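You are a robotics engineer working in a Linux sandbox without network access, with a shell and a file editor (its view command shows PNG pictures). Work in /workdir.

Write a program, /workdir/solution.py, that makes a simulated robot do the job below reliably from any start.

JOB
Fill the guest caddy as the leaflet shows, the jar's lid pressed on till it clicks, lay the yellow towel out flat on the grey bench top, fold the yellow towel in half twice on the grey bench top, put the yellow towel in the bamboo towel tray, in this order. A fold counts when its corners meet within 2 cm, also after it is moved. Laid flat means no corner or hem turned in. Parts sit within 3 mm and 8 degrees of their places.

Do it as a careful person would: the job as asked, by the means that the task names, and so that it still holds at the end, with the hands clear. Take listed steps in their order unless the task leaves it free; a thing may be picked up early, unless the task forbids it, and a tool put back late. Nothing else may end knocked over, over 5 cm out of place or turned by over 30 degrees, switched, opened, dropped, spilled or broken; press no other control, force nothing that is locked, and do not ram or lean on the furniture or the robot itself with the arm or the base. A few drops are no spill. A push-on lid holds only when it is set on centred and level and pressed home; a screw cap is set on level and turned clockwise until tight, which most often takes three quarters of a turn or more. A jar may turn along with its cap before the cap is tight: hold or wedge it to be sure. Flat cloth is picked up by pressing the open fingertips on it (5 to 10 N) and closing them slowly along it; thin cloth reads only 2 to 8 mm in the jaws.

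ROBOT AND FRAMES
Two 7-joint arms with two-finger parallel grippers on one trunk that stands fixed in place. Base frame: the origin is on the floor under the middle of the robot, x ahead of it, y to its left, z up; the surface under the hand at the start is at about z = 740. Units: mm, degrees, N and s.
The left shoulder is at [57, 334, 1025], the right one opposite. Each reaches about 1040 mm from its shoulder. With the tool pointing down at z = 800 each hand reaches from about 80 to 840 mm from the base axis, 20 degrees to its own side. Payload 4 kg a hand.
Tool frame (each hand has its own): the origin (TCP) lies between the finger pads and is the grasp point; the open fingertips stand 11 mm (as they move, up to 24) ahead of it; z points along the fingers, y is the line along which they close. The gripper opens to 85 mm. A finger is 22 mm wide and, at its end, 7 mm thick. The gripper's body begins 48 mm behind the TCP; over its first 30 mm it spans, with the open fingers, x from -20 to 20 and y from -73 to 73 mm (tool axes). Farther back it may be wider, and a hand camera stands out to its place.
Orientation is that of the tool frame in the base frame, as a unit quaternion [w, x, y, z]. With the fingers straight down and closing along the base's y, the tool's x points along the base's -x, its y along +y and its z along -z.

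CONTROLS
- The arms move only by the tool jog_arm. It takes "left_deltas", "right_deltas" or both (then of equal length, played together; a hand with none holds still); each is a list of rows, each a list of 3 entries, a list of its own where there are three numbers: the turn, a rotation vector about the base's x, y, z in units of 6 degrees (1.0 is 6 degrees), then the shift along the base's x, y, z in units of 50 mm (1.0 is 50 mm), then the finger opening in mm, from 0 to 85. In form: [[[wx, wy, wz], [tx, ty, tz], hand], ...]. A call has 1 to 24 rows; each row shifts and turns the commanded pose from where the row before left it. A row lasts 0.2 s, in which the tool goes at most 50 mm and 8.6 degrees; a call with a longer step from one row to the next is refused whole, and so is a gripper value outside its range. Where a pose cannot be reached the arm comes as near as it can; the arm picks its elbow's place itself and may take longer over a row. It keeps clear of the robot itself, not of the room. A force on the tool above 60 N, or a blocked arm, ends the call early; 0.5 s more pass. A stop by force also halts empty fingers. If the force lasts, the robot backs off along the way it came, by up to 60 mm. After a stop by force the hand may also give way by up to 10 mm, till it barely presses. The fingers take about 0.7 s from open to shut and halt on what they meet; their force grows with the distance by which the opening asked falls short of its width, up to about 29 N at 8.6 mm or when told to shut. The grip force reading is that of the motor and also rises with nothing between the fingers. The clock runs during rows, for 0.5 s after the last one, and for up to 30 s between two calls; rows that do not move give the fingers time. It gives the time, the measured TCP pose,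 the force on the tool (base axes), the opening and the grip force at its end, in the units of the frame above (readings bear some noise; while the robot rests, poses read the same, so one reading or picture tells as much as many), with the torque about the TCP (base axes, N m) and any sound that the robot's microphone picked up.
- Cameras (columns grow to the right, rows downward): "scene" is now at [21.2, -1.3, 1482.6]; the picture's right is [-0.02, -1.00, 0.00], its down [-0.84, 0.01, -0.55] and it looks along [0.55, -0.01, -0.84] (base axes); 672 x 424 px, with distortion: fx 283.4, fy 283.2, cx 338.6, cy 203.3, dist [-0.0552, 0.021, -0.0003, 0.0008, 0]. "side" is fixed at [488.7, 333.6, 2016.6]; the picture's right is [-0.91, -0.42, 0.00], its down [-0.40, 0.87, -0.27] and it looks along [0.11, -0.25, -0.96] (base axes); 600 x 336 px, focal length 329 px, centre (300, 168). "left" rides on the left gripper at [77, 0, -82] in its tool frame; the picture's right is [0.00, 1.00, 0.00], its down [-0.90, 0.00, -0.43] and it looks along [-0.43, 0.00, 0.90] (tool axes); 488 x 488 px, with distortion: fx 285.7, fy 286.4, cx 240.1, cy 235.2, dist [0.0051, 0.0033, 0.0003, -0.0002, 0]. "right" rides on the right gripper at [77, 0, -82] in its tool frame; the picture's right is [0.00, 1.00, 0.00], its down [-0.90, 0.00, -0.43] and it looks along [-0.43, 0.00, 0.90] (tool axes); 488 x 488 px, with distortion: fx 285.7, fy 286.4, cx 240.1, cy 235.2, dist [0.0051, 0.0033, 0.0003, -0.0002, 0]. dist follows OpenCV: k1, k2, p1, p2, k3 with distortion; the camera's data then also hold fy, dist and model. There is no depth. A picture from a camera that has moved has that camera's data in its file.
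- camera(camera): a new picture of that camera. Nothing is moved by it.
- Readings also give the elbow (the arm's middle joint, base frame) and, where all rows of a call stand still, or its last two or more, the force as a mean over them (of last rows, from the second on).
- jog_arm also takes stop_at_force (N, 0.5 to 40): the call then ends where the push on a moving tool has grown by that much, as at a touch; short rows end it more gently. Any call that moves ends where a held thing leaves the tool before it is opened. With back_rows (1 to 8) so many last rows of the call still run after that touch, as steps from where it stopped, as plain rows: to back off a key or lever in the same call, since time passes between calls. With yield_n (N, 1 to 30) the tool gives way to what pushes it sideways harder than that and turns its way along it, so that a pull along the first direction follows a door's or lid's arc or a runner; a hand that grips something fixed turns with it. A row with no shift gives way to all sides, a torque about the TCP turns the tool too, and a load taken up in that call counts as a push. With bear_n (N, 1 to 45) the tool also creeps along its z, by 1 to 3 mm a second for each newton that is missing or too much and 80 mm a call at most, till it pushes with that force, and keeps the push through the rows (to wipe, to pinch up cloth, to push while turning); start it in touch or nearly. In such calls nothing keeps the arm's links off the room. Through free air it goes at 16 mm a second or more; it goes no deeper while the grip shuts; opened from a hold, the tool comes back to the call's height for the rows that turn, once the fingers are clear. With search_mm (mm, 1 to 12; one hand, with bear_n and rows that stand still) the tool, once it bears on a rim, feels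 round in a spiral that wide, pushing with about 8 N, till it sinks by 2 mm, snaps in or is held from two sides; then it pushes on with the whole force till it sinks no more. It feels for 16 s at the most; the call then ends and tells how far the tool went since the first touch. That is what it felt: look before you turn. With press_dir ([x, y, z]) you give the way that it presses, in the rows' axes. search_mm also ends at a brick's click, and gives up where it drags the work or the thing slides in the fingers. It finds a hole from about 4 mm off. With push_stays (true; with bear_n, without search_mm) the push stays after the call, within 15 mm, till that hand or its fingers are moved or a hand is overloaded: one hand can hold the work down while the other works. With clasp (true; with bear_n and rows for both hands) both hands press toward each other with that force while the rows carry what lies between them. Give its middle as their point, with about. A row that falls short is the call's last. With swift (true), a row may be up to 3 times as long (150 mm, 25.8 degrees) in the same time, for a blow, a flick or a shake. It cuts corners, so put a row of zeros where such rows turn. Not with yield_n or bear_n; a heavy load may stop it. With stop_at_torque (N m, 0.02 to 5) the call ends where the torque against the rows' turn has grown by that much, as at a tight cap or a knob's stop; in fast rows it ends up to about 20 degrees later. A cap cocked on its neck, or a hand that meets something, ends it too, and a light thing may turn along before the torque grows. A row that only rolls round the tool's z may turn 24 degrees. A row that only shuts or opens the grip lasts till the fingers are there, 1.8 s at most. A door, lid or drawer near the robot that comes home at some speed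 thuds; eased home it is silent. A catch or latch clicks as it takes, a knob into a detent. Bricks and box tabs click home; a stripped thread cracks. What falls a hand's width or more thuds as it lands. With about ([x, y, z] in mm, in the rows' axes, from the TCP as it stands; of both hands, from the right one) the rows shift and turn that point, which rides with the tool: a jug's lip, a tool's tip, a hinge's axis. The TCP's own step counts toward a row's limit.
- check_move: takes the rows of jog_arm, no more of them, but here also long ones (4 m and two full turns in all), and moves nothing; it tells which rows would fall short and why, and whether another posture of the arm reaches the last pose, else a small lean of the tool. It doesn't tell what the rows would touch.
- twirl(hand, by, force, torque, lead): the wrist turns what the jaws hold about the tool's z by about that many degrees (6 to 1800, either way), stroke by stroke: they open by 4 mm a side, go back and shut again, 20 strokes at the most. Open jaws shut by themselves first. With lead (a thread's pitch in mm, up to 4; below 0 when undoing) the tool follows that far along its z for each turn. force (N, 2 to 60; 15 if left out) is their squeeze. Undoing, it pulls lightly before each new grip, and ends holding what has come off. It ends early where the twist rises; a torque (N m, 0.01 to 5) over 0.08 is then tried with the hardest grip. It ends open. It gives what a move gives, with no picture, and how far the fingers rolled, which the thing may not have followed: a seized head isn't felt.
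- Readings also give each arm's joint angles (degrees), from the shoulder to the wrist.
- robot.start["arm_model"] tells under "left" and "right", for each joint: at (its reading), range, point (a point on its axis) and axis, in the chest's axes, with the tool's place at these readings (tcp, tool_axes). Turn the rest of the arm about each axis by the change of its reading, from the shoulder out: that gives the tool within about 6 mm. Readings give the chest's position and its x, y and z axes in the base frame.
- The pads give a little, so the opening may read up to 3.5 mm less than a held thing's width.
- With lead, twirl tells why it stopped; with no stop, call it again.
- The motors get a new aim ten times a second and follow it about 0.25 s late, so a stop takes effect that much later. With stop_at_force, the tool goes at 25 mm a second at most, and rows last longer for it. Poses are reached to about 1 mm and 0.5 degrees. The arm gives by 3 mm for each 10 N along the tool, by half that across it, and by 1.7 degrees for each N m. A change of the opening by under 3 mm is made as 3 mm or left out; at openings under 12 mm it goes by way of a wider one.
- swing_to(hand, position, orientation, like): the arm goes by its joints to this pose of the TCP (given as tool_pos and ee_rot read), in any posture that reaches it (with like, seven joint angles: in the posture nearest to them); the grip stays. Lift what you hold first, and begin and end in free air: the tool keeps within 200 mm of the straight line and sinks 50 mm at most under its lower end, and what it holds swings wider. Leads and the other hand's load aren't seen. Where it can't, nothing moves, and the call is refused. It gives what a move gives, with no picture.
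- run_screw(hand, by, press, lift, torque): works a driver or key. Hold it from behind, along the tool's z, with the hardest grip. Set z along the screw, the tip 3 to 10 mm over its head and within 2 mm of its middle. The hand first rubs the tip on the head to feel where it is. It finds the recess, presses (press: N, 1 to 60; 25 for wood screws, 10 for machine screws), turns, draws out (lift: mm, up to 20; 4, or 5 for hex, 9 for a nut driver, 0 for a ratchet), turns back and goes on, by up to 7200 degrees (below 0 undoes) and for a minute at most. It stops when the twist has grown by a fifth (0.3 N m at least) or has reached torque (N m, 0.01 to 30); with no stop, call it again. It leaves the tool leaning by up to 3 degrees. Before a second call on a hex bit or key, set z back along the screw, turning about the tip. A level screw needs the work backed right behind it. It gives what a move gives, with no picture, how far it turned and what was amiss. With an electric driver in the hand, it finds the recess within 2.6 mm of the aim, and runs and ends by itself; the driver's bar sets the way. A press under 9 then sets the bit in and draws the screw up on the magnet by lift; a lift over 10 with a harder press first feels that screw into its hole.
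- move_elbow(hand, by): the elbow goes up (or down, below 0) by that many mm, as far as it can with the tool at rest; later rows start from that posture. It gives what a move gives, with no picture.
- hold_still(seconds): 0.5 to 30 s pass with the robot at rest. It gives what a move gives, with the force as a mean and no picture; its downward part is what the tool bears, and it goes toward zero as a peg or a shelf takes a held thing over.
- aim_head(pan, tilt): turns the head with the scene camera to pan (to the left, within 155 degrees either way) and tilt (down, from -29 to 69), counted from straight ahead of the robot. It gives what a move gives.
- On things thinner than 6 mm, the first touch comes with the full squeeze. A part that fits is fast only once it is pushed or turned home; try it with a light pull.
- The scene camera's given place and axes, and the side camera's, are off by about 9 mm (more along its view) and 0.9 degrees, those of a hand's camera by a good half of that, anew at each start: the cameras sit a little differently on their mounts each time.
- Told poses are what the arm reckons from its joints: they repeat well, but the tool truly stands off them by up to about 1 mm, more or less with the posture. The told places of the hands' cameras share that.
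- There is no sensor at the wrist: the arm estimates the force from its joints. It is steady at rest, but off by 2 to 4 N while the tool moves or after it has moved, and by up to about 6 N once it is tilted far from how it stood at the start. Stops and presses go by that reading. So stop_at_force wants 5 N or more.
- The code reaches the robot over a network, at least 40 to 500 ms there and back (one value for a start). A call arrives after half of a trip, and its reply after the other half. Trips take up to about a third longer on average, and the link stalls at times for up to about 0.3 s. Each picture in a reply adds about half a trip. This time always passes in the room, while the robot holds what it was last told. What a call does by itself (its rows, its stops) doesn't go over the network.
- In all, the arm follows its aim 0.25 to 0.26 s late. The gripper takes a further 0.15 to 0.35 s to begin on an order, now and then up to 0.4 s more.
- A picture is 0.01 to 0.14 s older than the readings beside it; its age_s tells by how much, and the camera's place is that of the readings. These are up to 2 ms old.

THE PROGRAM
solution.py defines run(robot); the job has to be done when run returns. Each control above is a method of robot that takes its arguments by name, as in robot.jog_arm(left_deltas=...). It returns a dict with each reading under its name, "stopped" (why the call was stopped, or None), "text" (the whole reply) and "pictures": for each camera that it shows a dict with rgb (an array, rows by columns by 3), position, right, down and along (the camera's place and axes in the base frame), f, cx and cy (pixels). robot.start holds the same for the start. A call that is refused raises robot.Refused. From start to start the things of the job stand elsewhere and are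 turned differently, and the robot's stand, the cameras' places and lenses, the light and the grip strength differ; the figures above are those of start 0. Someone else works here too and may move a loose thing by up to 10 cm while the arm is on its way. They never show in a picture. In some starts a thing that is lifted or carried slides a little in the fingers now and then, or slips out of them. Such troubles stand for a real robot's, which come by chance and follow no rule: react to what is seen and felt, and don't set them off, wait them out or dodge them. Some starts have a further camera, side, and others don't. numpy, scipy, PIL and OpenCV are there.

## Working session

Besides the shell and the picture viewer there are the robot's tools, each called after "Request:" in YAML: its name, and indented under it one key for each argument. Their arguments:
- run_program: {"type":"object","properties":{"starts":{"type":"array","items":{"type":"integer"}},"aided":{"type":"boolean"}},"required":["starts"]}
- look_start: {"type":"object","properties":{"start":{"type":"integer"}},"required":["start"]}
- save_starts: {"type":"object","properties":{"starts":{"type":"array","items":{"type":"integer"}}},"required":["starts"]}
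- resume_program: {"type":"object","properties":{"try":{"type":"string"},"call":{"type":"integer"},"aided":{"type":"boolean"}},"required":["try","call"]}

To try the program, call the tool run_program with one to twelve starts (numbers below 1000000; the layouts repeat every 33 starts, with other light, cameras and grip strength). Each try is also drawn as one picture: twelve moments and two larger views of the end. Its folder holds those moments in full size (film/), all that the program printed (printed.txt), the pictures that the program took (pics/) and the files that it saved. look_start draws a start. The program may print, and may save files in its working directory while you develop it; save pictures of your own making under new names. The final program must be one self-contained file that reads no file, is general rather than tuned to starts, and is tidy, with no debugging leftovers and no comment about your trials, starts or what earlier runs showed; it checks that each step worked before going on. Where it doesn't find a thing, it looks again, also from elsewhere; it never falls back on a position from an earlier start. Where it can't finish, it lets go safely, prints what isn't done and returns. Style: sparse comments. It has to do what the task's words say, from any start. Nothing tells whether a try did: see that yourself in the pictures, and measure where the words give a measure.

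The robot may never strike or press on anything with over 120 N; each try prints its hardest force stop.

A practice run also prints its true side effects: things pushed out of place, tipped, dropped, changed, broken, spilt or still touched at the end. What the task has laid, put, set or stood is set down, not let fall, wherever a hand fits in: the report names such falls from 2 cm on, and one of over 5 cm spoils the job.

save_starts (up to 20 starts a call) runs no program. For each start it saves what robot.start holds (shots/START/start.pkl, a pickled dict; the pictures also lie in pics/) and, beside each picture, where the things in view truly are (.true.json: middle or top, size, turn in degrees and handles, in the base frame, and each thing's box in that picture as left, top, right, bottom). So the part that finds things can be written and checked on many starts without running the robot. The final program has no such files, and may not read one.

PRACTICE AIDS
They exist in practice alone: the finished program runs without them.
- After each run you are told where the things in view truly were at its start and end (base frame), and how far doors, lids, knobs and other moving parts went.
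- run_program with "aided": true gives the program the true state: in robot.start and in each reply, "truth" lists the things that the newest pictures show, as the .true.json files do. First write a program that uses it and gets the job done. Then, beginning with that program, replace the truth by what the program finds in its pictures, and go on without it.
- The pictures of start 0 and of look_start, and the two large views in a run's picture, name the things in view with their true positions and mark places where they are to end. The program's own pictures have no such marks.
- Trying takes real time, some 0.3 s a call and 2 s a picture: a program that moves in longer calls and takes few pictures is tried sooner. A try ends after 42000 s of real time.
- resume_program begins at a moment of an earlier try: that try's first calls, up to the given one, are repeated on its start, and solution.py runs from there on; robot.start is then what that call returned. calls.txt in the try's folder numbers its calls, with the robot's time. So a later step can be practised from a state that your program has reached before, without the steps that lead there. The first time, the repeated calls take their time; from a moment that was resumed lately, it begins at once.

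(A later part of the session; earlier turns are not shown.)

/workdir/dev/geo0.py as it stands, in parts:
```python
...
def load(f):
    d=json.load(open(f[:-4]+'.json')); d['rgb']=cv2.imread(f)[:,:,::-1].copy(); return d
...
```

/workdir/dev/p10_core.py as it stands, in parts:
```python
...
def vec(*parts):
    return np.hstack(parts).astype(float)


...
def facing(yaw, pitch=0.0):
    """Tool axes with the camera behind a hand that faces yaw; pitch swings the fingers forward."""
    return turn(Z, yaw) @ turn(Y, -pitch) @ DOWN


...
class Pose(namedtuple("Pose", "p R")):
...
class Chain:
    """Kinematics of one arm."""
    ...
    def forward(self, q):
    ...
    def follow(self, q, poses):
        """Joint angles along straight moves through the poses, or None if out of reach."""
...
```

View /workdir/v/a.png

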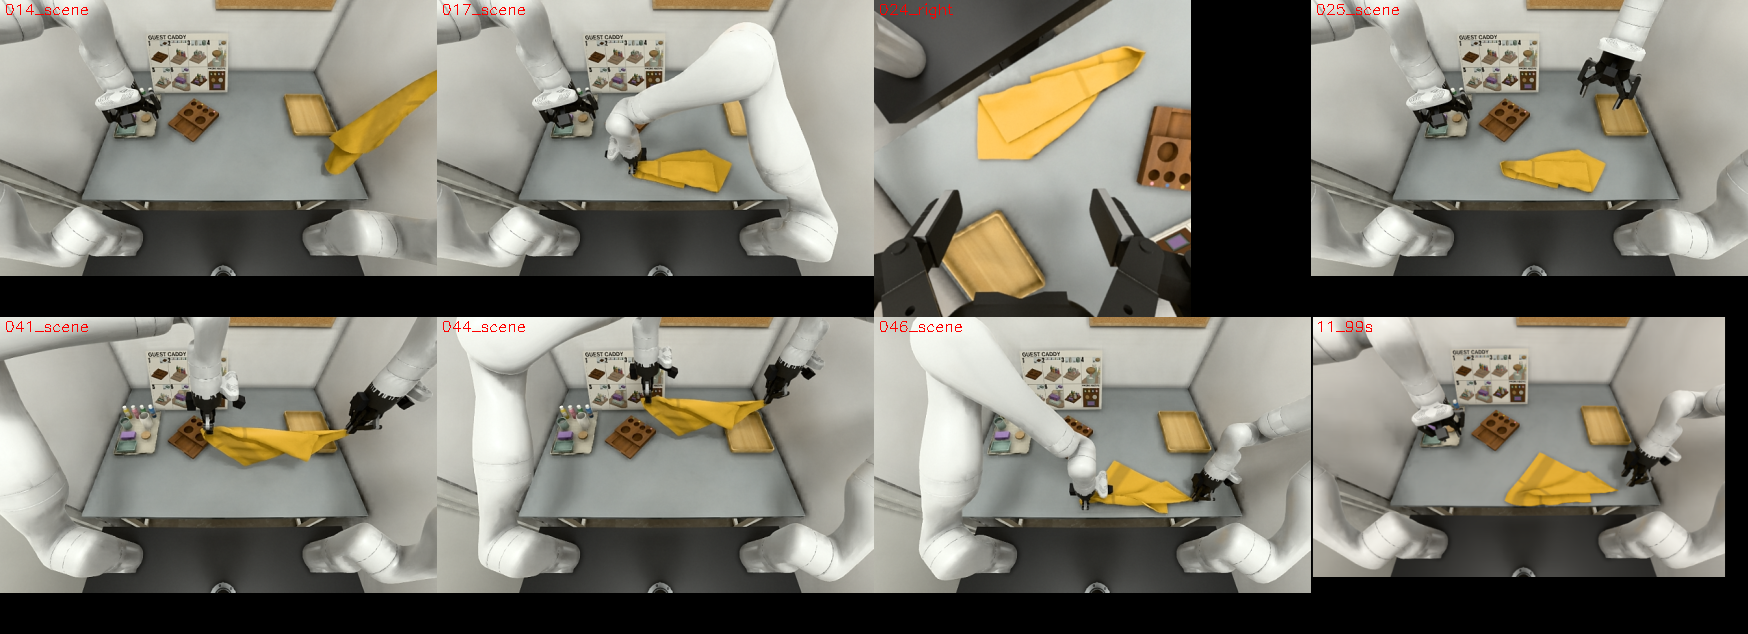

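```bash
cd /workdir; ls; ls dev runs v | head -120; cat dev/p10_core.py
```

```text
dev
pics
runs
shots
solution.py
start0
v
dev:
base0.py
cal0.npy
cal1.npy
dev_common.py
exp.py
geo0.py
kin0.py
mock.py
mont.py
p10_core.py
t1.py
t2.py
t3.py
t4.py
t5.py
t6.py
x1.py
xlib.py

runs:
003_start0
004_start0
005_start0
006_start0

v:
a.png
all.txt
b.png
c.png
sheet0.png
sheet1.png
sheet2.png
sheet3.png
"""Fills the guest caddy, then lays out, folds and puts away the yellow towel.

Lengths are in mm and angles in degrees, in the base frame unless a name says otherwise.
"""
import itertools
from collections import namedtuple

import cv2
import numpy as np
from scipy.optimize import least_squares
from scipy.spatial.transform import Rotation

X, Y, Z = np.eye(3)
DOWN = np.diag([-1.0, 1.0, -1.0])
BENCH_WIDTH, BENCH_DEPTH = 1140.0, 780.0
CAMERA_AT = np.array([77.0, 0.0, -82.0])
CAMERA_TILT = 25.5


class Trouble(Exception):
    """A step did not work out."""


# ---------------------------------------------------------------- geometry

def vec(*parts):
    return np.hstack(parts).astype(float)


def norm(v):
    return float(np.linalg.norm(v))


def unit(v):
    return np.asarray(v, float) / max(norm(v), 1e-9)


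def turn(axis, degrees):
    return cv2.Rodrigues(np.asarray(axis, float) * np.radians(degrees))[0]


def rotvec(R):
    return Rotation.from_matrix(R).as_rotvec(degrees=True)


def heading(v):
    return float(np.degrees(np.arctan2(v[1], v[0])))


def toward(degrees):
    return turn(Z, degrees) @ X


def wrap(degrees, period=360.0):
    return (degrees + period / 2) % period - period / 2


def orthonormal(M):
    u, _, v = np.linalg.svd(M)
    return u @ v


def facing(yaw, pitch=0.0):
    """Tool axes with the camera behind a hand that faces yaw; pitch swings the fingers forward."""
    return turn(Z, yaw) @ turn(Y, -pitch) @ DOWN


def tip_ahead(opening):
    return float(np.interp(opening, [0, 20, 40, 60, 85], [24, 24, 22.5, 19, 11]))


class Pose(namedtuple("Pose", "p R")):
    def __matmul__(self, other):
        return Pose(self.p + self.R @ other.p, self.R @ other.R)

    def inverse(self):
        return Pose(-self.R.T @ self.p, self.R.T)

    def apply(self, points):
        return np.asarray(points, float) @ self.R.T + self.p

    def shifted(self, by):
        return Pose(self.p + by, self.R)

    def at_height(self, z):
        return Pose(vec(self.p[:2], z), self.R)

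    def blend(self, other, t):
        return Pose(self.p + t * (other.p - self.p), turn(rotvec(other.R @ self.R.T), t) @ self.R)

    def steps_to(self, other, step, angle):
        return max(norm(other.p - self.p) / step, norm(rotvec(other.R @ self.R.T)) / angle)

    @property
    def yaw(self):
        return heading(self.R[:, 0])


def standing(x, y, z, yaw=0.0):
    return Pose(vec(x, y, z), turn(Z, yaw))


# ---------------------------------------------------------------- arms

class Chain:
    """Kinematics of one arm."""

    def __init__(self, model, chest):
        self.limits = np.array(model["range"], float)
        self.at = np.array(model["at"], float)
        self.points = np.array(model["point"], float) + chest
        self.axes = np.array([unit(a) for a in model["axis"]])
        self.tool = Pose(vec(model["tcp"]) + chest, orthonormal(np.array(model["tool_axes"]).T))
        self.upright, points, axes = self.forward(np.zeros(7))
        self.signs = np.sign(axes.sum(1))
        self.shoulder = vec(points[0, :2], points[1, 2])
        self.lengths = np.diff(vec(points[1::2, 2], self.upright.p[2]))

    def forward(self, q):
        R, t, points, axes = np.eye(3), np.zeros(3), [], []
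        for point, axis, angle in zip(self.points, self.axes, q - self.at):
            points.append(R @ point + t)
            axes.append(R @ axis)
            R = R @ turn(axis, angle)
            t = points[-1] - R @ point
        return Pose(t, R) @ self.tool, np.array(points), np.array(axes)

    def settle(self, q, goal, rounds):
        """Least joint motion onto a pose, as the arm's own controller makes it."""
        for _ in range(rounds):
            pose, points, axes = self.forward(q)
            error = np.concatenate([goal.p - pose.p, 300 * cv2.Rodrigues(goal.R @ pose.R.T)[0].ravel()])
            if norm(error) < 1:
                break
            J = np.vstack([np.cross(axes, pose.p - points).T, 300 * axes.T])
            q = q + np.degrees(J.T @ np.linalg.solve(J @ J.T + 50 * np.eye(6), error))
        return q, norm(error)

    def follow(self, q, poses):
        """Joint angles along straight moves through the poses, or None if out of reach."""
        track, here = [q], self.forward(q)[0]
        for goal in poses:
            count = int(here.steps_to(goal, 40, 10)) + 1
            for i in range(count):
                q, error = self.settle(q, here.blend(goal, (i + 1) / count), 5)
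                if error > 3:
                    return None
                track.append(q)
            here = goal
        return track

    def postures(self, goal):
        """Joint angles that reach a pose, for several places of the elbow."""
        upper, fore, hand = self.lengths
        wrist = goal.p - hand * goal.R[:, 2] - self.shoulder
        span = norm(wrist)
        if not 240 < span < upper + fore - 0.5:
            return
        along = wrist / span
        up = unit(Z - along * along[2])
        foot = (upper ** 2 - fore ** 2 + span ** 2) / (2 * span)
        for swivel in range(-75, 76, 15):
            elbow = along * foot + turn(along, swivel) @ up * np.sqrt(upper ** 2 - foot ** 2)
            u, f = unit(elbow), unit(wrist - elbow)
            bend = np.degrees(np.arccos(np.clip(u @ f, -1, 1)))
            x = unit(f - u * (u @ f))
            shoulder = np.column_stack([x, np.cross(u, x), u])
            rest = (shoulder @ turn(Y, bend)).T @ goal.R @ self.upright.R.T
            for a, b in itertools.product(self.twists(shoulder), self.twists(rest)):
                q = wrap(vec(a, bend, b) * self.signs)
                if self.margin(q) > 0 and abs(q[0]) < 120 and abs(q[2]) < 130:
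                    q, error = self.settle(q, goal, 8)
                    if error < 3:
                        yield q

    @staticmethod
    def twists(R):
        a = vec(heading(R[:2, 2]), np.degrees(np.arccos(np.clip(R[2, 2], -1, 1))), heading((-R[2, 0], R[2, 1])))
        return a, a * [1, -1, 1] + [180, 0, 180]

    def margin(self, q):
        return min((q - self.limits[:, 0]).min(), (self.limits[:, 1] - q).min())


class Hand:
    """One arm and its gripper."""

    def __init__(self, rig, name):
        self.rig, self.name = rig, name
        self.side = 1 if name == "left" else -1
        self.chain = Chain(rig.state["arm_model"][name], vec(rig.state["chest position"]))
        self.grip = 85.0 if self.opening > 80 else 0.0
        self.mount = np.zeros(6)

    def reading(self, key):
        return self.rig.state[f"{self.name}_{key}"]

    @property
    def pose(self):
        w, x, y, z = self.reading("ee_rot")
        return Pose(vec(self.reading("tool_pos")), Rotation.from_quat([x, y, z, w]).as_matrix())

    @property
    def joints(self):
        return vec(self.reading("joint angles"))

    @property
    def opening(self):
        return self.reading("opening")

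    @property
    def force(self):
        return vec(self.reading("contact_force"))

    def strain(self, track):
        """How awkward a run of postures is; from 10 on it is not safe."""
        if track is None:
            return np.inf
        worst, bench = 0.0, self.rig.bench
        for q in track:
            pose, points, _ = self.chain.forward(q)
            elbow, wrist = points[3], points[5]
            gap = min(bench.room(elbow) - 50, bench.room(wrist) - 46, bench.room(pose.apply([0, 0, -150])) - 42,
                      bench.room(pose.apply(CAMERA_AT)) - 25, min(elbow[2], wrist[2]) - bench.z - 100)
            mast = norm(elbow[:2]) - 130
            cost = max(0, 40 - gap) ** 2 / 120 + max(0, 14 - self.chain.margin(q)) ** 2 / 12
            cost += max(0, 80 - mast) / 10 + max(0, 130 - self.side * elbow[1]) / 40
            worst = max(worst, cost + max(0, 10 - abs(q[1])) / 10)
        jump = np.abs(np.diff(track, axis=0)).max() if len(track) > 1 else 0
        return worst + max(0, jump - 18) / 2

    def eased(self, pose):
        """The pose, leant about the fingertips just enough to be well within reach."""
        upper, fore, hand = self.chain.lengths
        tips = pose.apply([0, 0, 24])
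        axis = unit(np.cross(tips - self.chain.shoulder, Z))
        for lean in sorted(range(-60, 80, 2), key=abs):
            R = turn(axis, lean) @ pose.R
            wrist = tips - (hand + 24) * R[:, 2] - self.chain.shoulder
            span = norm(wrist)
            if 310 < span < 700:
                inner = np.degrees(np.arccos((span ** 2 + fore ** 2 - upper ** 2) / (2 * span * fore)))
                forearm = turn(unit(np.cross(Z, wrist)), inner) @ unit(wrist)
                if forearm @ R[:, 2] > np.cos(np.radians(103)):
                    return Pose(tips - 24 * R[:, 2], R)
        return pose

    def ways(self, poses, limit=10.0):
        """Strain and first joint angles of the ways through the poses, best first."""
        found = []
        for q in self.chain.postures(poses[0]):
            if (q[5] > -25 or self.joints[5] < 0) and self.strain([q]) < limit:
                strain = self.strain(self.chain.follow(q, poses[1:]))
                if strain < limit:
                    found.append((strain, q))
        return sorted(found, key=lambda way: way[0] + norm(way[1] - self.joints) / 400)

    def can_swing(self, a, b):
        track = [a + (b - a) * t for t in np.linspace(0, 1, int(np.abs(b - a).max() / 10) + 2)]
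        places = np.array([self.chain.forward(q)[0].p for q in track])
        line = np.linspace(places[0], places[-1], len(places))
        return (self.strain(track) < 10 and (places - line)[:, 2].min() > -20
                and np.linalg.norm(places - line, axis=1).max() < 70)

    def swing(self, goal, q):
        x, y, z, w = Rotation.from_matrix(goal.R).as_quat()
        self.rig.call("swing_to", hand=self.name, position=goal.p.tolist(), orientation=[w, x, y, z], like=q.tolist())
        if self.rig.stopped:
            raise Trouble(self.rig.stopped)

    def swing_route(self, a, b, depth=3):
        """Postures that keep a swing from a to b near the straight line."""
        if self.can_swing(a, b):
            return [b]
        if depth == 0:
            return None
        middle = (a + b) / 2
        place = (self.chain.forward(a)[0].p + self.chain.forward(b)[0].p) / 2
        middle, error = self.chain.settle(middle, Pose(place, self.chain.forward(middle)[0].R), 12)
        if error > 3:
            return None
        first, second = self.swing_route(a, middle, depth - 1), self.swing_route(middle, b, depth - 1)
        return first and second and first + second

    def travel(self, goal, then=(), grip=None):
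        """Goes through free air to a pose, in a posture that also suits the poses after it."""
        poses = [goal, *then]
        direct = self.strain(self.chain.follow(self.joints, poses))
        for _, q in self.ways(poses, min(10, direct - 1)) if direct > 1.5 else ():
            route = self.swing_route(self.joints, q)
            if route:
                for stop in route[:-1]:
                    self.swing(self.chain.forward(stop)[0], stop)
                self.swing(goal, q)
                if grip is not None:
                    self.set_grip(grip)
                return
        if direct >= 10:
            raise Trouble(f"the {self.name} hand has no safe way to {goal.p.round()}")
        self.move(goal, grip=grip)

    def move(self, *poses, grip=None, **options):
        if grip is not None:
            self.grip = float(grip)
        self.rig.move({self: poses}, **options)

    def shift(self, by, **options):
        self.move(self.pose.shifted(by), **options)

    def home_in(self, goal, within=0.45, tries=5):
        for _ in range(tries):
            if norm((self.pose.p - goal.p)[:2]) < within and self.pose.steps_to(goal, 1.5, 0.5) < 1:
                return
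            self.move(goal)

        if opening != self.grip:
            self.grip = float(opening)
            self.stay(1)

    def stay(self, rows, **options):
        self.rig.play({self: [(self.pose, self.grip)] * rows}, **options)

    def look(self):
        return View(self.rig.picture(self.name), self)


class Rig:
    """The robot, with its newest readings."""

    def __init__(self, robot):
        self.robot = robot
        self.state = dict(robot.start)
        self.stopped, self.text = None, ""
        self.bench = None
        self.hands = self.left, self.right = Hand(self, "left"), Hand(self, "right")

    def call(self, control, **arguments):
        try:
            reply = getattr(self.robot, control)(**arguments)
        except self.robot.Refused as refusal:
            raise Trouble(f"{control} was refused: {refusal}") from refusal
        self.state.update(reply)
        self.stopped, self.text = reply.get("stopped"), reply.get("text", "")
        return reply

    def picture(self, camera):
        return self.call("camera", camera=camera)["pictures"][camera]

    def wait(self, seconds):
        self.call("hold_still", seconds=seconds)

    def other(self, hand):
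        return self.left if hand is self.right else self.right

    def play(self, tracks, **options):
        """Plays a list of (pose, opening) for each hand, one entry to a row."""
        rows = {}
        for hand, track in tracks.items():
            before = [hand.pose] + [pose for pose, _ in track]
            rows[f"{hand.name}_deltas"] = [
                [(rotvec(b.R @ a.R.T) / 6).tolist(), ((b.p - a.p) / 50).tolist(), float(np.clip(opening, 0, 85))]
                for a, (b, opening) in zip(before, track)]
            hand.grip = float(track[-1][1])
        for first in range(0, len(track), 24):
            self.call("jog_arm", **{key: value[first:first + 24] for key, value in rows.items()}, **options)
            if self.stopped:
                break

    def move(self, paths, step=40.0, angle=8.0, may_stop=False, **options):
        """Moves the hands together, in straight lines through equally many poses."""
        paths = {hand: [hand.pose, *path] for hand, path in paths.items()}
        legs = [max(path[i].steps_to(path[i + 1], step, angle) for path in paths.values())
                for i in range(len(next(iter(paths.values()))) - 1)]
        marks = np.cumsum([0, *np.maximum(legs, 1e-6)])
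        times = np.linspace(0, marks[-1], int(np.ceil(marks[-1])) + 1)[1:]
        where = np.interp(times, marks, np.arange(len(marks)))
        starts = np.minimum(where.astype(int), len(legs) - 1)
        self.play({hand: [(path[i].blend(path[i + 1], t - i), hand.grip) for i, t in zip(starts, where)]
                   for hand, path in paths.items()}, **options)
        if self.stopped and not may_stop and "stop_at_force" not in options:
            raise Trouble(self.stopped)


class Bench:
    """The bench top, which has walls at its sides and back."""

    def __init__(self, front, left, z):
        self.front, self.left, self.z = front, left, z

    @property
    def right(self):
        return self.left - BENCH_WIDTH

    @property
    def middle(self):
        return self.left - BENCH_WIDTH / 2

    def room(self, point):
        return min(self.left - point[1], point[1] - self.right, self.front + BENCH_DEPTH - point[0])
```

```bash
cd /workdir; cat dev/dev_common.py dev/xlib.py dev/x1.py
```

```text
np.set_printoptions(precision=1, suppress=True, linewidth=200)
_call = Rig.call
TRUTH = {}
def _logged(self, control, **a):
    r = _call(self, control, **a)
    self.n = getattr(self, 'n', 0) + 1
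    for t in r.get('truth', []): TRUTH[t['name']] = t
    if control == 'camera':
        t = TRUTH.get('yellow towel')
        print(f'#{self.n} camera', a['camera'], (str(t['own_corners']).replace('.0',''), t['lies_open'], t['top_z']) if t and SHOW_TOWEL else '')
    else:
        hs = [h for h in self.hands if h.name + '_deltas' in a or a.get('hand') == h.name] or self.hands
        o = {k: v for k, v in a.items() if k not in ('left_deltas', 'right_deltas', 'position', 'orientation', 'like', 'hand')}
        extra = {k: v for k, v in r.items() if not k.startswith(('left_', 'right_', 'chest', 'head', 'truth', 'pictures', 'text', 'time_s', 'stopped')) and 'joints allow' not in k}
        print(f'#{self.n} {control[:5]} t={r["time_s"]}', o or '', *[f'{h.name[0]} {h.pose.p} j{np.round(h.joints).astype(int)} F{h.force} o{h.opening}' for h in hs], (r['stopped'] or '')[:110], extra or '')
    return r
Rig.call = _logged
SHOW_TOWEL = True
def truth_bench(robot):
    for t in robot.start.get('truth', []): TRUTH[t['name']] = t
    b = TRUTH['grey bench top']['top']
    return Bench(b[0] - 390, b[1] + 570, 740.0)
class View:
    def __init__(s,*a): pass
def corners(): return np.array(TRUTH['yellow towel']['own_corners'],float)
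def tipped(h,tips,yaw,pitch=0):
    R=facing(yaw,pitch); return h.eased(Pose(vec(tips)-24*R[:,2],R))
def pinch(h,xy,yaw,g=36,f=7,then=(),pitch=0):
    at=tipped(h,vec(xy[:2],744),yaw,pitch); at=at.shifted(Z*11*abs(at.R[2,0])+Z*(g/2+7)*abs(at.R[2,1]))
    h.travel(at.shifted(90*Z),[at,*then],grip=g); h.move(at.shifted(10*Z))
    h.shift(-25*Z,step=3,stop_at_force=6)
    h.rig.play({h:[(h.pose,v) for v in [g,g]+list(np.linspace(g,0,9)[1:])+[0,0]]},bear_n=f,press_dir=[0,0,-1])
def survey(rig):
    b=rig.bench
    rig.left.travel(Pose(vec(b.front+150,250,1050),facing(20)))
    rig.right.travel(rig.right.eased(Pose(vec(b.front+170,b.middle-170,1120),facing(-30,-15))),grip=85); rig.right.look(); rig.picture('scene')
def run(robot):
    rig=Rig(robot); b=rig.bench=truth_bench(robot); L,R=rig.hands
    survey(rig)
    c=corners()[2]; x=b.front+120; m=b.middle
    path=[tipped(R,vec(x,m-450+560*t,1265-500*t),-90) for t in np.linspace(0,1,6)]
    pinch(R,c[:2]+toward(45)[:2]*22,-135)
    R.move(R.pose.shifted(120*Z),tipped(R,vec(450,-250,1100),-110),path[0],step=35); rig.wait(2); rig.picture('scene')
    R.move(*path[1:],step=32); rig.picture('scene'); R.move(tipped(R,vec(x,m+110,748),-90)); R.set_grip(40); R.shift(100*Z)
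    survey(rig)
    C=corners(); a,c=C[2],C[0]; u=unit((c-a)[:2]); hd=heading(u)
    pinch(R,c[:2]-u*22,hd+180); pinch(L,a[:2]+u*22,hd+180)
    span=440; ym=m-170
    def both(x,z,s=span): return {L:tipped(L,vec(x,ym+s/2,z),90),R:tipped(R,vec(x,ym-s/2,z),90)}
    def seq(*ps): return {h:[p[h] for p in ps] for h in (L,R)}
    rig.move(seq(both(x+30,900),both(x+60,1040)),step=25); rig.picture('scene')
    rig.move(seq(both(b.front+340,1020)),step=25); rig.wait(1); rig.picture('scene')
    rig.move(seq(both(b.front+200,880),both(b.front+60,765),both(b.front+55,750)),step=22); rig.picture('scene')
    L.set_grip(40); R.set_grip(40); rig.move({h:[h.pose.shifted(100*Z)] for h in (L,R)})
    survey(rig)
```

```bash
cd /workdir; ls runs/006_start0 runs/006_start0/pics; cat runs/006_start0/printed.txt | cut -c1-330
```

```text
runs/006_start0:
calls.txt
film
film.png
pics
printed.txt
solution.py

runs/006_start0/pics:
000_left.json
000_left.png
000_right.json
000_right.png
000_scene.json
000_scene.png
000_side.json
000_side.png
003_right.json
003_right.png
004_scene.json
004_scene.png
014_scene.json
014_scene.png
017_scene.json
017_scene.png
024_right.json
024_right.png
025_scene.json
025_scene.png
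041_scene.json
041_scene.png
044_scene.json
044_scene.png
046_scene.json
046_scene.png
#1 jog_a t=1.6  l [ 359.4  250.2 1050. ] j[-56  11 -80 103  11  75 133] F[-0.6  0.1 -1.9] o85.0  
#2 jog_a t=3.2  r [ 379.4 -179.3 1119.7] j[ -5  14 -27  80  -6  96 128] F[ 1.2 -1.1 -1.4] o85.0  
#3 camera right ('[[625, 11, 743], [557, -100, 752], [550, -215, 747], [670, 14, 776]]', 0.25, 804.0)
#4 camera scene ('[[625, 11, 743], [557, -100, 752], [550, -215, 747], [670, 14, 776]]', 0.25, 804.0)
#5 jog_a t=6.8  r [ 566.1 -199.2  857.7] j[15 40  2 86 -2 55 32] F[ 1.5 -2.3  1. ] o36.4  
#6 jog_a t=7.8  r [ 565.8 -199.   778.4] j[15 46  2 90 -2 44 32] F[ 1.2 -0.4 -0.5] o36.4  
#7 jog_a t=9.7 {'stop_at_force': 6} r [ 565.9 -199.3  766.8] j[15 48  2 90 -2 42 32] F[ 1.3 -0.6  2.3] o36.4 stopped in row 7 (right hand): the force on the tool changed by as much as was asked; the commanded pose now l 
#8 jog_a t=19.1 {'bear_n': 7, 'press_dir': [0, 0, -1]} r [ 566.5 -199.1  767. ] j[15 47  1 90 -1 42 32] F[ 1.3 -0.6  6.6] o5.9  
#9 jog_a t=24.4  r [ 323.1 -457.1 1283.1] j[ -6 -11  13  74   5 101 111] F[ 0.7 -0.8  1.5] o5.6  
#10 hold_ t=26.9 {'seconds': 2} l [ 359.9  250.3 1050.1] j[-55  11 -80 103  11  75 133] F[-2.2  0.  -1.4] o85.0 r [ 323.1 -457.2 1283.1] j[ -6 -11  13  74   5 101 111] F[ 0.8 -0.8  1.3] o5.6  
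#11 camera scene ('[[335, -428, 785], [412, -484, 903], [326, -480, 1273], [307, -498, 1006]]', 0.1, 1273.0)
#12 jog_a t=33.2  r [329.1 100.1 789.6] j[ 49  45 -15  92  15  44  20] F[ 1.2 -2.4  0.2] o5.6  
#13 camera scene ('[[354, -319, 743], [357, -231, 751], [329, 79, 776], [248, -97, 743]]', 0.48, 776.0)
#14 jog_a t=34.1  r [330.6 100.4 774.3] j[ 49  47 -14  93  16  42  19] F[ 0.6 -1.8  6.7] o5.6  
#15 jog_a t=36.3  r [330.3 100.4 775.8] j[ 49  47 -14  93  16  43  19] F[ 0.6 -1.8  0.3] o40.2  
#16 jog_a t=37.4  r [329.9  99.8 871.8] j[ 47  38 -17  88  12  55  22] F[ 1.7 -1.9 -1.1] o40.2  
#17 jog_a t=38.2  l [ 359.9  250.3 1050.1] j[-55  11 -80 103  11  75 133] F[-1.8  0.  -0.9] o85.0  
#18 jog_a t=41.6  r [ 380.9 -179.6 1119.1] j[-11  16 -36  80  -3  96 125] F[ 0.9 -2.3  0.7] o84.7  
#19 camera right ('[[354, -318, 743], [357, -230, 751], [339, 136, 790], [247, -96, 743]]', 0.48, 790.0)
#20 camera scene ('[[354, -318, 743], [357, -230, 751], [339, 136, 790], [247, -96, 743]]', 0.48, 790.0)
#21 swing t=54.8  r [ 354.1 -295.1  858.8] j[ -21   22  -34  127   19   39 -115] F[ 1.1 -1.4  0.2] o84.7  
#22 jog_a t=56.6  r [ 354.2 -295.1  858.9] j[ -21   22  -34  127   19   39 -115] F[ 1.  -1.3  0.2] o36.4  
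#23 jog_a t=58.5  r [ 354.6 -297.1  778.4] j[ -11   33  -22  131   32   23 -127] F[ 1.7 -1.4  1.2] o36.4  
#24 jog_a t=60.5 {'stop_at_force': 6} r [ 354.2 -297.2  766.5] j[  -9   34  -20  132   33   20 -128] F[ 2.3 -1.9  4.3] o36.4 stopped in row 7 (right hand): the force on the tool changed by as much as was asked; the commanded pose now l 
#25 jog_a t=69.3 {'bear_n': 7, 'press_dir': [0, 0, -1]} r [ 354.9 -297.   767.3] j[  -9   34  -20  132   33   21 -128] F[ 2.  -1.8  7. ] o5.2  
#26 jog_a t=71.8  l [339.3 114.3 857.4] j[  9  28 -38 118  26  43  24] F[-2.1  1.3 -0.6] o36.8  
#27 jog_a t=72.8  l [339.8 113.9 778.5] j[ 17  37 -28 123  36  28  15] F[-0.5 -0.7  0.6] o36.8  
#28 jog_a t=74.8 {'stop_at_force': 6} l [339.9 113.7 767. ] j[ 19  38 -26 124  38  26  14] F[-0.7 -0.3  2.4] o36.8 stopped in row 7 (left hand): the force on the tool changed by as much as was asked; the commanded pose now li 
#29 jog_a t=79.7 {'bear_n': 7, 'press_dir': [0, 0, -1]} l [340.  113.  767.4] j[ 18  38 -26 124  38  26  14] F[-2.3  0.5  6.9] o5.6  
#30 jog_a t=83.1  l [ 389.9   41.  1062.4] j[ 13  23 -43  81  16  82  34] F[-1.9 -2.  -2.4] o5.6 r [ 389.7 -399.3 1064.5] j[-46   6 -38  98   4  77 -82] F[ 1.6  0.1 -1. ] o4.9  
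#31 camera scene ('[[390, -421, 1040], [374, -298, 1039], [391, 48, 1057], [383, -92, 831]]', 0.18, 1060.0)
#32 jog_a t=85.2  l [ 550.2   39.7 1043.8] j[ 16  42 -37  53  24  92  46] F[-1.6 -0.9 -0.1] o5.6 r [ 550.  -400.4 1043.4] j[-30  30 -38  72  18  83 -96] F[0.9 0.8 0.2] o4.9  
#33 hold_ t=86.8 {'seconds': 1} l [ 550.    40.2 1043.6] j[ 16  42 -37  53  24  91  46] F[-1.8 -0.3 -1.2] o5.6 r [ 549.6 -400.3 1043.3] j[-30  30 -38  73  18  83 -96] F[0.6 0.8 0.3] o4.9  
#34 camera scene ('[[550, -422, 1019], [534, -299, 1012], [551, 47, 1039], [552, -92, 812]]', 0.18, 1041.0)
#35 jog_a t=91.2  l [265.   40.  774.5] j[ 35  37 -27 123  36  28   0] F[-0.2 -1.9  0.8] o5.6 r [ 270.9 -402.3  774.3] j[ -40   37  -28  132   28   34 -101] F[ 2.3 -2.6  0. ] o4.9  
#36 camera scene ('[[264, -421, 749], [214, -282, 744], [266, 47, 770], [458, -84, 743]]', 0.48, 779.0)
#37 jog_a t=92.7  l [265.   40.  774.5] j[ 35  37 -27 123  36  28   0] F[-0.5 -1.5 -0.2] o40.2  
#38 jog_a t=94.0  r [ 271.3 -402.5  773.4] j[ -39   37  -28  132   28   34 -101] F[ 1.5 -2.9 -0.1] o39.5  
#39 jog_a t=95.2  l [265.9  40.  874.2] j[ 25  26 -39 117  23  45  12] F[-1.9 -0.8 -0.9] o40.2 r [ 271.3 -402.4  873.9] j[-50  22 -39 126  14  53 -89] F[ 0.1 -1.5  0. ] o39.5  
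#40 jog_a t=98.6  l [ 354.8  236.4 1041.6] j[ -48   35 -103  105   34   85   96] F[-0.8  0.8 -0.6] o40.2 stopped in row 9 (left hand): the arm was blocked (upper arm on something outside); the commanded pose is now  {'the left upper arm leant on something, up to 27 N': '', 'stops so far': 1}
Traceback (most recent call last):
  File "solution.py", line 456, in run
    survey(rig)
    ~~~~~~^^^^^
  File "solution.py", line 436, in survey
    rig.left.travel(Pose(vec(b.front+150,250,1050),facing(20)))
    ~~~~~~~~~~~~~~~^^^^^^^^^^^^^^^^^^^^^^^^^^^^^^^^^^^^^^^^^^^^
  File "solution.py", line 300, in travel
    self.move(goal, grip=grip)
    ~~~~~~~~~^^^^^^^^^^^^^^^^^
  File "solution.py", line 305, in move
    self.rig.move({self: poses}, **options)
    ~~~~~~~~~~~~~^^^^^^^^^^^^^^^^^^^^^^^^^^
  File "solution.py", line 382, in move
    raise Trouble(self.stopped)
<run_path>.Trouble: stopped in row 9 (left hand): the arm was blocked (upper arm on something outside); the commanded pose is now the measured one
```

View /workdir/start0/pics/000_scene.png

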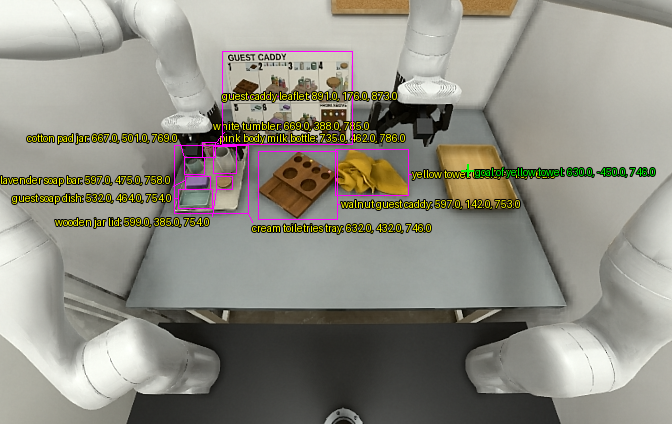

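```bash
cd /workdir; cat dev/mock.py; cat runs/006_start0/calls.txt | cut -c1-250 | tail -8; cat > /tmp/a.py <<'E'
import sys,pickle; sys.path.insert(0,'dev')
from p10_core import *
np.set_printoptions(precision=1, suppress=True, linewidth=200)
s=pickle.load(open('shots/0/start.pkl','rb'))
c=Chain(s['arm_model']['left'],vec(s['chest position']))
print(c.limits)
q=vec(25,26,-39,117,23,45,12)
tr=c.follow(q,[Pose(vec(360,250,1050),facing(20))])
for q in tr:
    p,pts,_=c.forward(q); print(q,p.p,pts[3])
p,pts,_=c.forward(vec(-48,35,-103,105,34,85,96)); print(p.p,pts[3],p.yaw)
E
python3 /tmp/a.py; cat runs/005_start0/printed.txt | cut -c1-300 | tail -22
```

```text
import pickle,json,glob,sys,time
class Mock:
    class Refused(Exception): pass
    def __init__(s,i,ns):
        s.ns=ns; s.start=pickle.load(open(f'/workdir/shots/{i}/start.pkl','rb')); T={}
        for f in glob.glob(f'/workdir/shots/{i}/pics/*.true.json'):
            for t in json.load(open(f))['things']: T[t['name']]=t
        s.start['truth']=list(T.values()); np=ns['np']
        s.st={k:v for k,v in s.start.items() if k not in('arm_model','pictures')}
        s.ch={h:ns['Chain'](s.start['arm_model'][h],np.array(s.start['chest position'])) for h in('left','right')}
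        s.q={h:np.array(s.start['arm_model'][h]['at']) for h in s.ch}
    def rep(s):
        for h in s.ch:
            p=s.ch[h].forward(s.q[h])[0]; x,y,z,w=s.ns['Rotation'].from_matrix(p.R).as_quat()
            s.st.update({h+'_tool_pos':list(p.p),h+'_ee_rot':[w,x,y,z],h+'_joint angles':list(s.q[h])})
        s.st['text']=''; return dict(s.st,pictures={})
    def jog_arm(s,**k):
        np=s.ns['np']
        for h in s.ch:
            rows=k.get(h+'_deltas')
            if not rows: continue
            assert len(rows)<=24
            p=s.ch[h].forward(s.q[h])[0]; worst=99
            for w,t,g in rows:
                assert np.linalg.norm(w)*6<=8.6 and np.linalg.norm(t)<=1.0001
                p=s.ns['Pose'](p.p+50*np.array(t),s.ns['turn'](w,6)@p.R)
                s.q[h],e=s.ch[h].settle(s.q[h],p,10); worst=min(worst,s.ch[h].margin(s.q[h]) if e<3 else -99)
            if worst<3: print('   !!!!! LIMIT',h,worst)
            s.st[h+'_opening']=max(g,3.5)
        return s.rep()
    def swing_to(s,hand,position,orientation,like):
        s.q[hand]=s.ns['np'].array(like); return s.rep()
    def hold_still(s,seconds): return s.rep()
    def camera(s,camera): return {'pictures':{camera:s.start['pictures'][camera]},'stopped':None,'text':''}
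if __name__=='__main__':
    ns={}; exec(compile(open(sys.argv[2] if len(sys.argv)>2 else '/workdir/solution.py').read(),'solution.py','exec'),ns)
    t=time.time(); ns['run'](Mock(int(sys.argv[1]),ns)); print(time.time()-t)
33 86.8 s hold_still
34 86.8 s camera
35 91.2 s jog_arm
36 91.3 s camera
37 92.7 s jog_arm
38 94.0 s jog_arm
39 95.2 s jog_arm
40 98.6 s jog_arm
[[-175.  175.]
 [-126.  126.]
 [-175.  175.]
 [   2.  145.]
 [-175.  175.]
 [-117.  117.]
 [-175.  175.]]
[ 25.  26. -39. 117.  23.  45.  12.] [266.4  42.7 873.3] [ 226.8  259.9 1404.8]
[ 16.2  22.8 -44.1 117.4  21.3  48.1  26. ] [278.1  68.6 895.4] [ 214.8  292.6 1414.4]
[  6.9  19.7 -49.  117.2  19.1  51.4  41. ] [289.8  94.5 917.5] [ 197.4  321.1 1422.5]
[ -2.8  16.7 -53.6 116.3  16.6  54.9  56.9] [301.5 120.4 939.6] [ 175.5  343.8 1429.3]
[-12.7  13.8 -57.7 114.9  13.8  58.5  73.4] [313.2 146.3 961.7] [ 151.   359.3 1434.7]
[-22.6  11.1 -61.1 112.8  11.1  62.3  90.4] [324.9 172.3 983.7] [ 126.4  367.1 1438.8]
[-31.8   8.7 -63.6 110.2   8.6  66.2 107.4] [ 336.6  198.2 1005.8] [ 104.6  368.3 1441.6]
[-39.9   6.9 -65.1 107.    6.7  70.2 123.9] [ 348.3  224.1 1027.9] [  88.4  365.7 1443.3]
[-46.4   5.9 -65.8 103.3   5.6  74.3 139.2] [ 360.  250. 1050.] [  79.3  363.7 1444. ]
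[ 354.1  237.1 1039.6] [ 208.3  514.6 1373.1] -157.11765613869088
TOWEL scene [[464.0, -94.0, 743.0], [392.0, -76.0, 843.0], [414.0, -165.0, 1205.0], [425.0, -149.0, 940.0]] 0.11 1205.0
TOWEL side [[475.0, -103.0, 743.0], [397.0, -71.0, 845.0], [415.0, -166.0, 1206.0], [424.0, -145.0, 941.0]] 0.1 1206.0
   left at [ 351.5  248.2 1000.2] j [ -52.   35. -100.  112.   35.   76.  122.] F [-0.9, 0.1, -1.8] open 85.0 t 29.8 stopped in row 2 (left hand): the arm was blocked (upper arm on something outside); the commanded pose is now the measured one
TOWEL left [[483.0, -105.0, 743.0], [405.0, -80.0, 842.0], [415.0, -166.0, 1206.0], [419.0, -150.0, 940.0]] 0.11 1206.0
TOWEL left [[483.0, -105.0, 743.0], [403.0, -82.0, 842.0], [415.0, -166.0, 1206.0], [420.0, -151.0, 940.0]] 0.12 1206.0
   right at [ 429.5 -150.5 1220.5] j [ 36.  16.  16.  56.  -5. 109.  68.] F [1.0, -1.6, -1.3] open 3.8 t 34.5 
TOWEL left [[419.0, -86.0, 743.0], [368.0, -144.0, 840.0], [429.0, -173.0, 1207.0], [437.0, -160.0, 939.0]] 0.11 1207.0
   right at [ 429.2 -150.  1219.8] j [ 31.  15.   8.  56.  -2. 108. 111.] F [2.3, -2.2, -0.2] open 3.5 t 36.4 
TOWEL left [[376.0, -115.0, 743.0], [384.0, -194.0, 839.0], [445.0, -166.0, 1206.0], [441.0, -152.0, 939.0]] 0.12 1206.0
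   right at [ 429.8 -150.5 1219.7] j [ 27.  16.   3.  56.  -1. 108. 155.] F [0.8, -1.8, -0.4] open 3.5 t 38.3 
TOWEL left [[368.0, -156.0, 743.0], [430.0, -211.0, 839.0], [452.0, -151.0, 1205.0], [438.0, -142.0, 939.0]] 0.12 1205.0
TOWEL scene [[368.0, -161.0, 743.0], [422.0, -211.0, 838.0], [452.0, -151.0, 1205.0], [436.0, -143.0, 939.0]] 0.11 1205.0
   left at [ 350.4  250.7 1000.2] j [-51.  34. -99. 112.  34.  77. 121.] F [0.1, 0.1, -0.9] open 85.0 t 39.2 
   right at [ 547.2 -150.  1208.3] j [ 21.  35.   3.  27.  -2. 118. 161.] F [0.4, -2.6, 0.0] open 3.5 t 40.8 
   right at [ 566.6 -150.6 1196.9] j [ 20.  38.   3.  24.  -2. 118. 161.] F [0.8, -2.0, -0.3] open 3.5 t 41.8 
   right at [ 278.6 -150.8  789.8] j [ 37.  27.  -3. 136.   7.  16. 134.] F [2.2, 0.8, -0.2] open 3.5 t 47.9 
TOWEL scene [[449.0, -135.0, 743.0], [520.0, -201.0, 743.0], [301.0, -151.0, 775.0], [474.0, -184.0, 743.0]] 0.34 785.0
   right at [ 280.1 -149.9  774.2] j [ 37.  30.  -3. 137.   8.  13. 133.] F [0.2, -1.2, 12.7] open 3.5 t 48.8 
   right at [ 279.9 -149.8  777.1] j [ 37.  30.  -3. 137.   8.  14. 133.] F [0.2, -0.1, 0.4] open 39.5 t 51.5 
   right at [ 330.1 -150.6 1042.7] j [ 23.   3. -11. 104.   0.  72. 146.] F [0.9, -0.4, 0.1] open 85.0 t 53.5 
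TOWEL right [[449.0, -135.0, 743.0], [520.0, -201.0, 743.0], [210.0, -218.0, 768.0], [476.0, -183.0, 744.0]] 0.36 785.0
TOWEL scene [[449.0, -135.0, 743.0], [520.0, -201.0, 743.0], [210.0, -218.0, 768.0], [476.0, -183.0, 744.0]] 0.36 785.0
```

```bash
cd /workdir; cat dev/mont.py; python3 dev/mont.py v/a.png 2 1.6 1 runs/006_start0/pics/003_right.png runs/006_start0/pics/024_right.png; python3 dev/mont.py v/b.png 2 1.2 0 runs/006_start0/pics/014_scene.png runs/006_start0/pics/017_scene.png runs/006_start0/pics/041_scene.png runs/006_start0/pics/046_scene.png; grep -h -A25 "yellow towel" shots/0/pics/*scene.true.json | head -60 | tr -d '\n ' | cut -c1-900
```

```text
import sys, cv2, numpy as np, os
# usage: mont.py out cols scale rot files...
out,cols,scale,rot=sys.argv[1],int(sys.argv[2]),float(sys.argv[3]),int(sys.argv[4])
ims=[]
for f in sys.argv[5:]:
    im=cv2.imread(f)
    if rot: im=np.ascontiguousarray(im[::-1,::-1])
    im=cv2.resize(im,None,fx=scale,fy=scale,interpolation=cv2.INTER_CUBIC if scale>1 else cv2.INTER_AREA)
    cv2.putText(im,os.path.basename(f)[:-4],(4,14),0,0.5,(0,0,255),1)
    ims.append(im)
H=max(i.shape[0] for i in ims); W=max(i.shape[1] for i in ims)
ims=[cv2.copyMakeBorder(i,0,H-i.shape[0],0,W-i.shape[1],cv2.BORDER_CONSTANT) for i in ims]
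while len(ims)%cols: ims.append(ims[0]*0)
cv2.imwrite(out,np.vstack([np.hstack(ims[r:r+cols]) for r in range(0,len(ims),cols)]))
{"time_s":0.0,"things":[{"name":"walnutguestcaddy","centre":[597.0,142.0,753.0],"size":[170.0,200.0,26.0],"yaw":-128.0,"tilt":0,"foot_top_z":[740.0,766.0],"box":[258,151,337,219]},{"name":"greenshampoobottle","centre":[738.0,417.0,786.0],"size":[28.0,28.0,80.0],"yaw":-87.0,"tilt":0,"foot_top_z":[746.0,826.0]},{"name":"yellowconditionerbottle","centre":[733.0,507.0,786.0],"size":[28.0,28.0,80.0],"yaw":-87.0,"tilt":0,"foot_top_z":[746.0,826.0]},{"name":"blueshowergelbottle","centre":[740.0,372.0,786.0],"size":[28.0,28.0,80.0],"yaw":-87.0,"tilt":0,"foot_top_z":[746.0,826.0]},{"name":"pinkbodymilkbottle","centre":[735.0,462.0,786.0],"size":[28.0,28.0,80.0],"yaw":-87.0,"tilt":0,"foot_top_z":[746.0,826.0],"box":[202,142,215,157]},{"name":"cottonpadjar","centre":[667.0,501.0,769.0],"size":[48.0,48.0,46.0],"yaw":-173.0,"tilt":0,"foot_top_z":[746.0,792.0],"box":[184,157,204,174]},{"name":"whitetu
```

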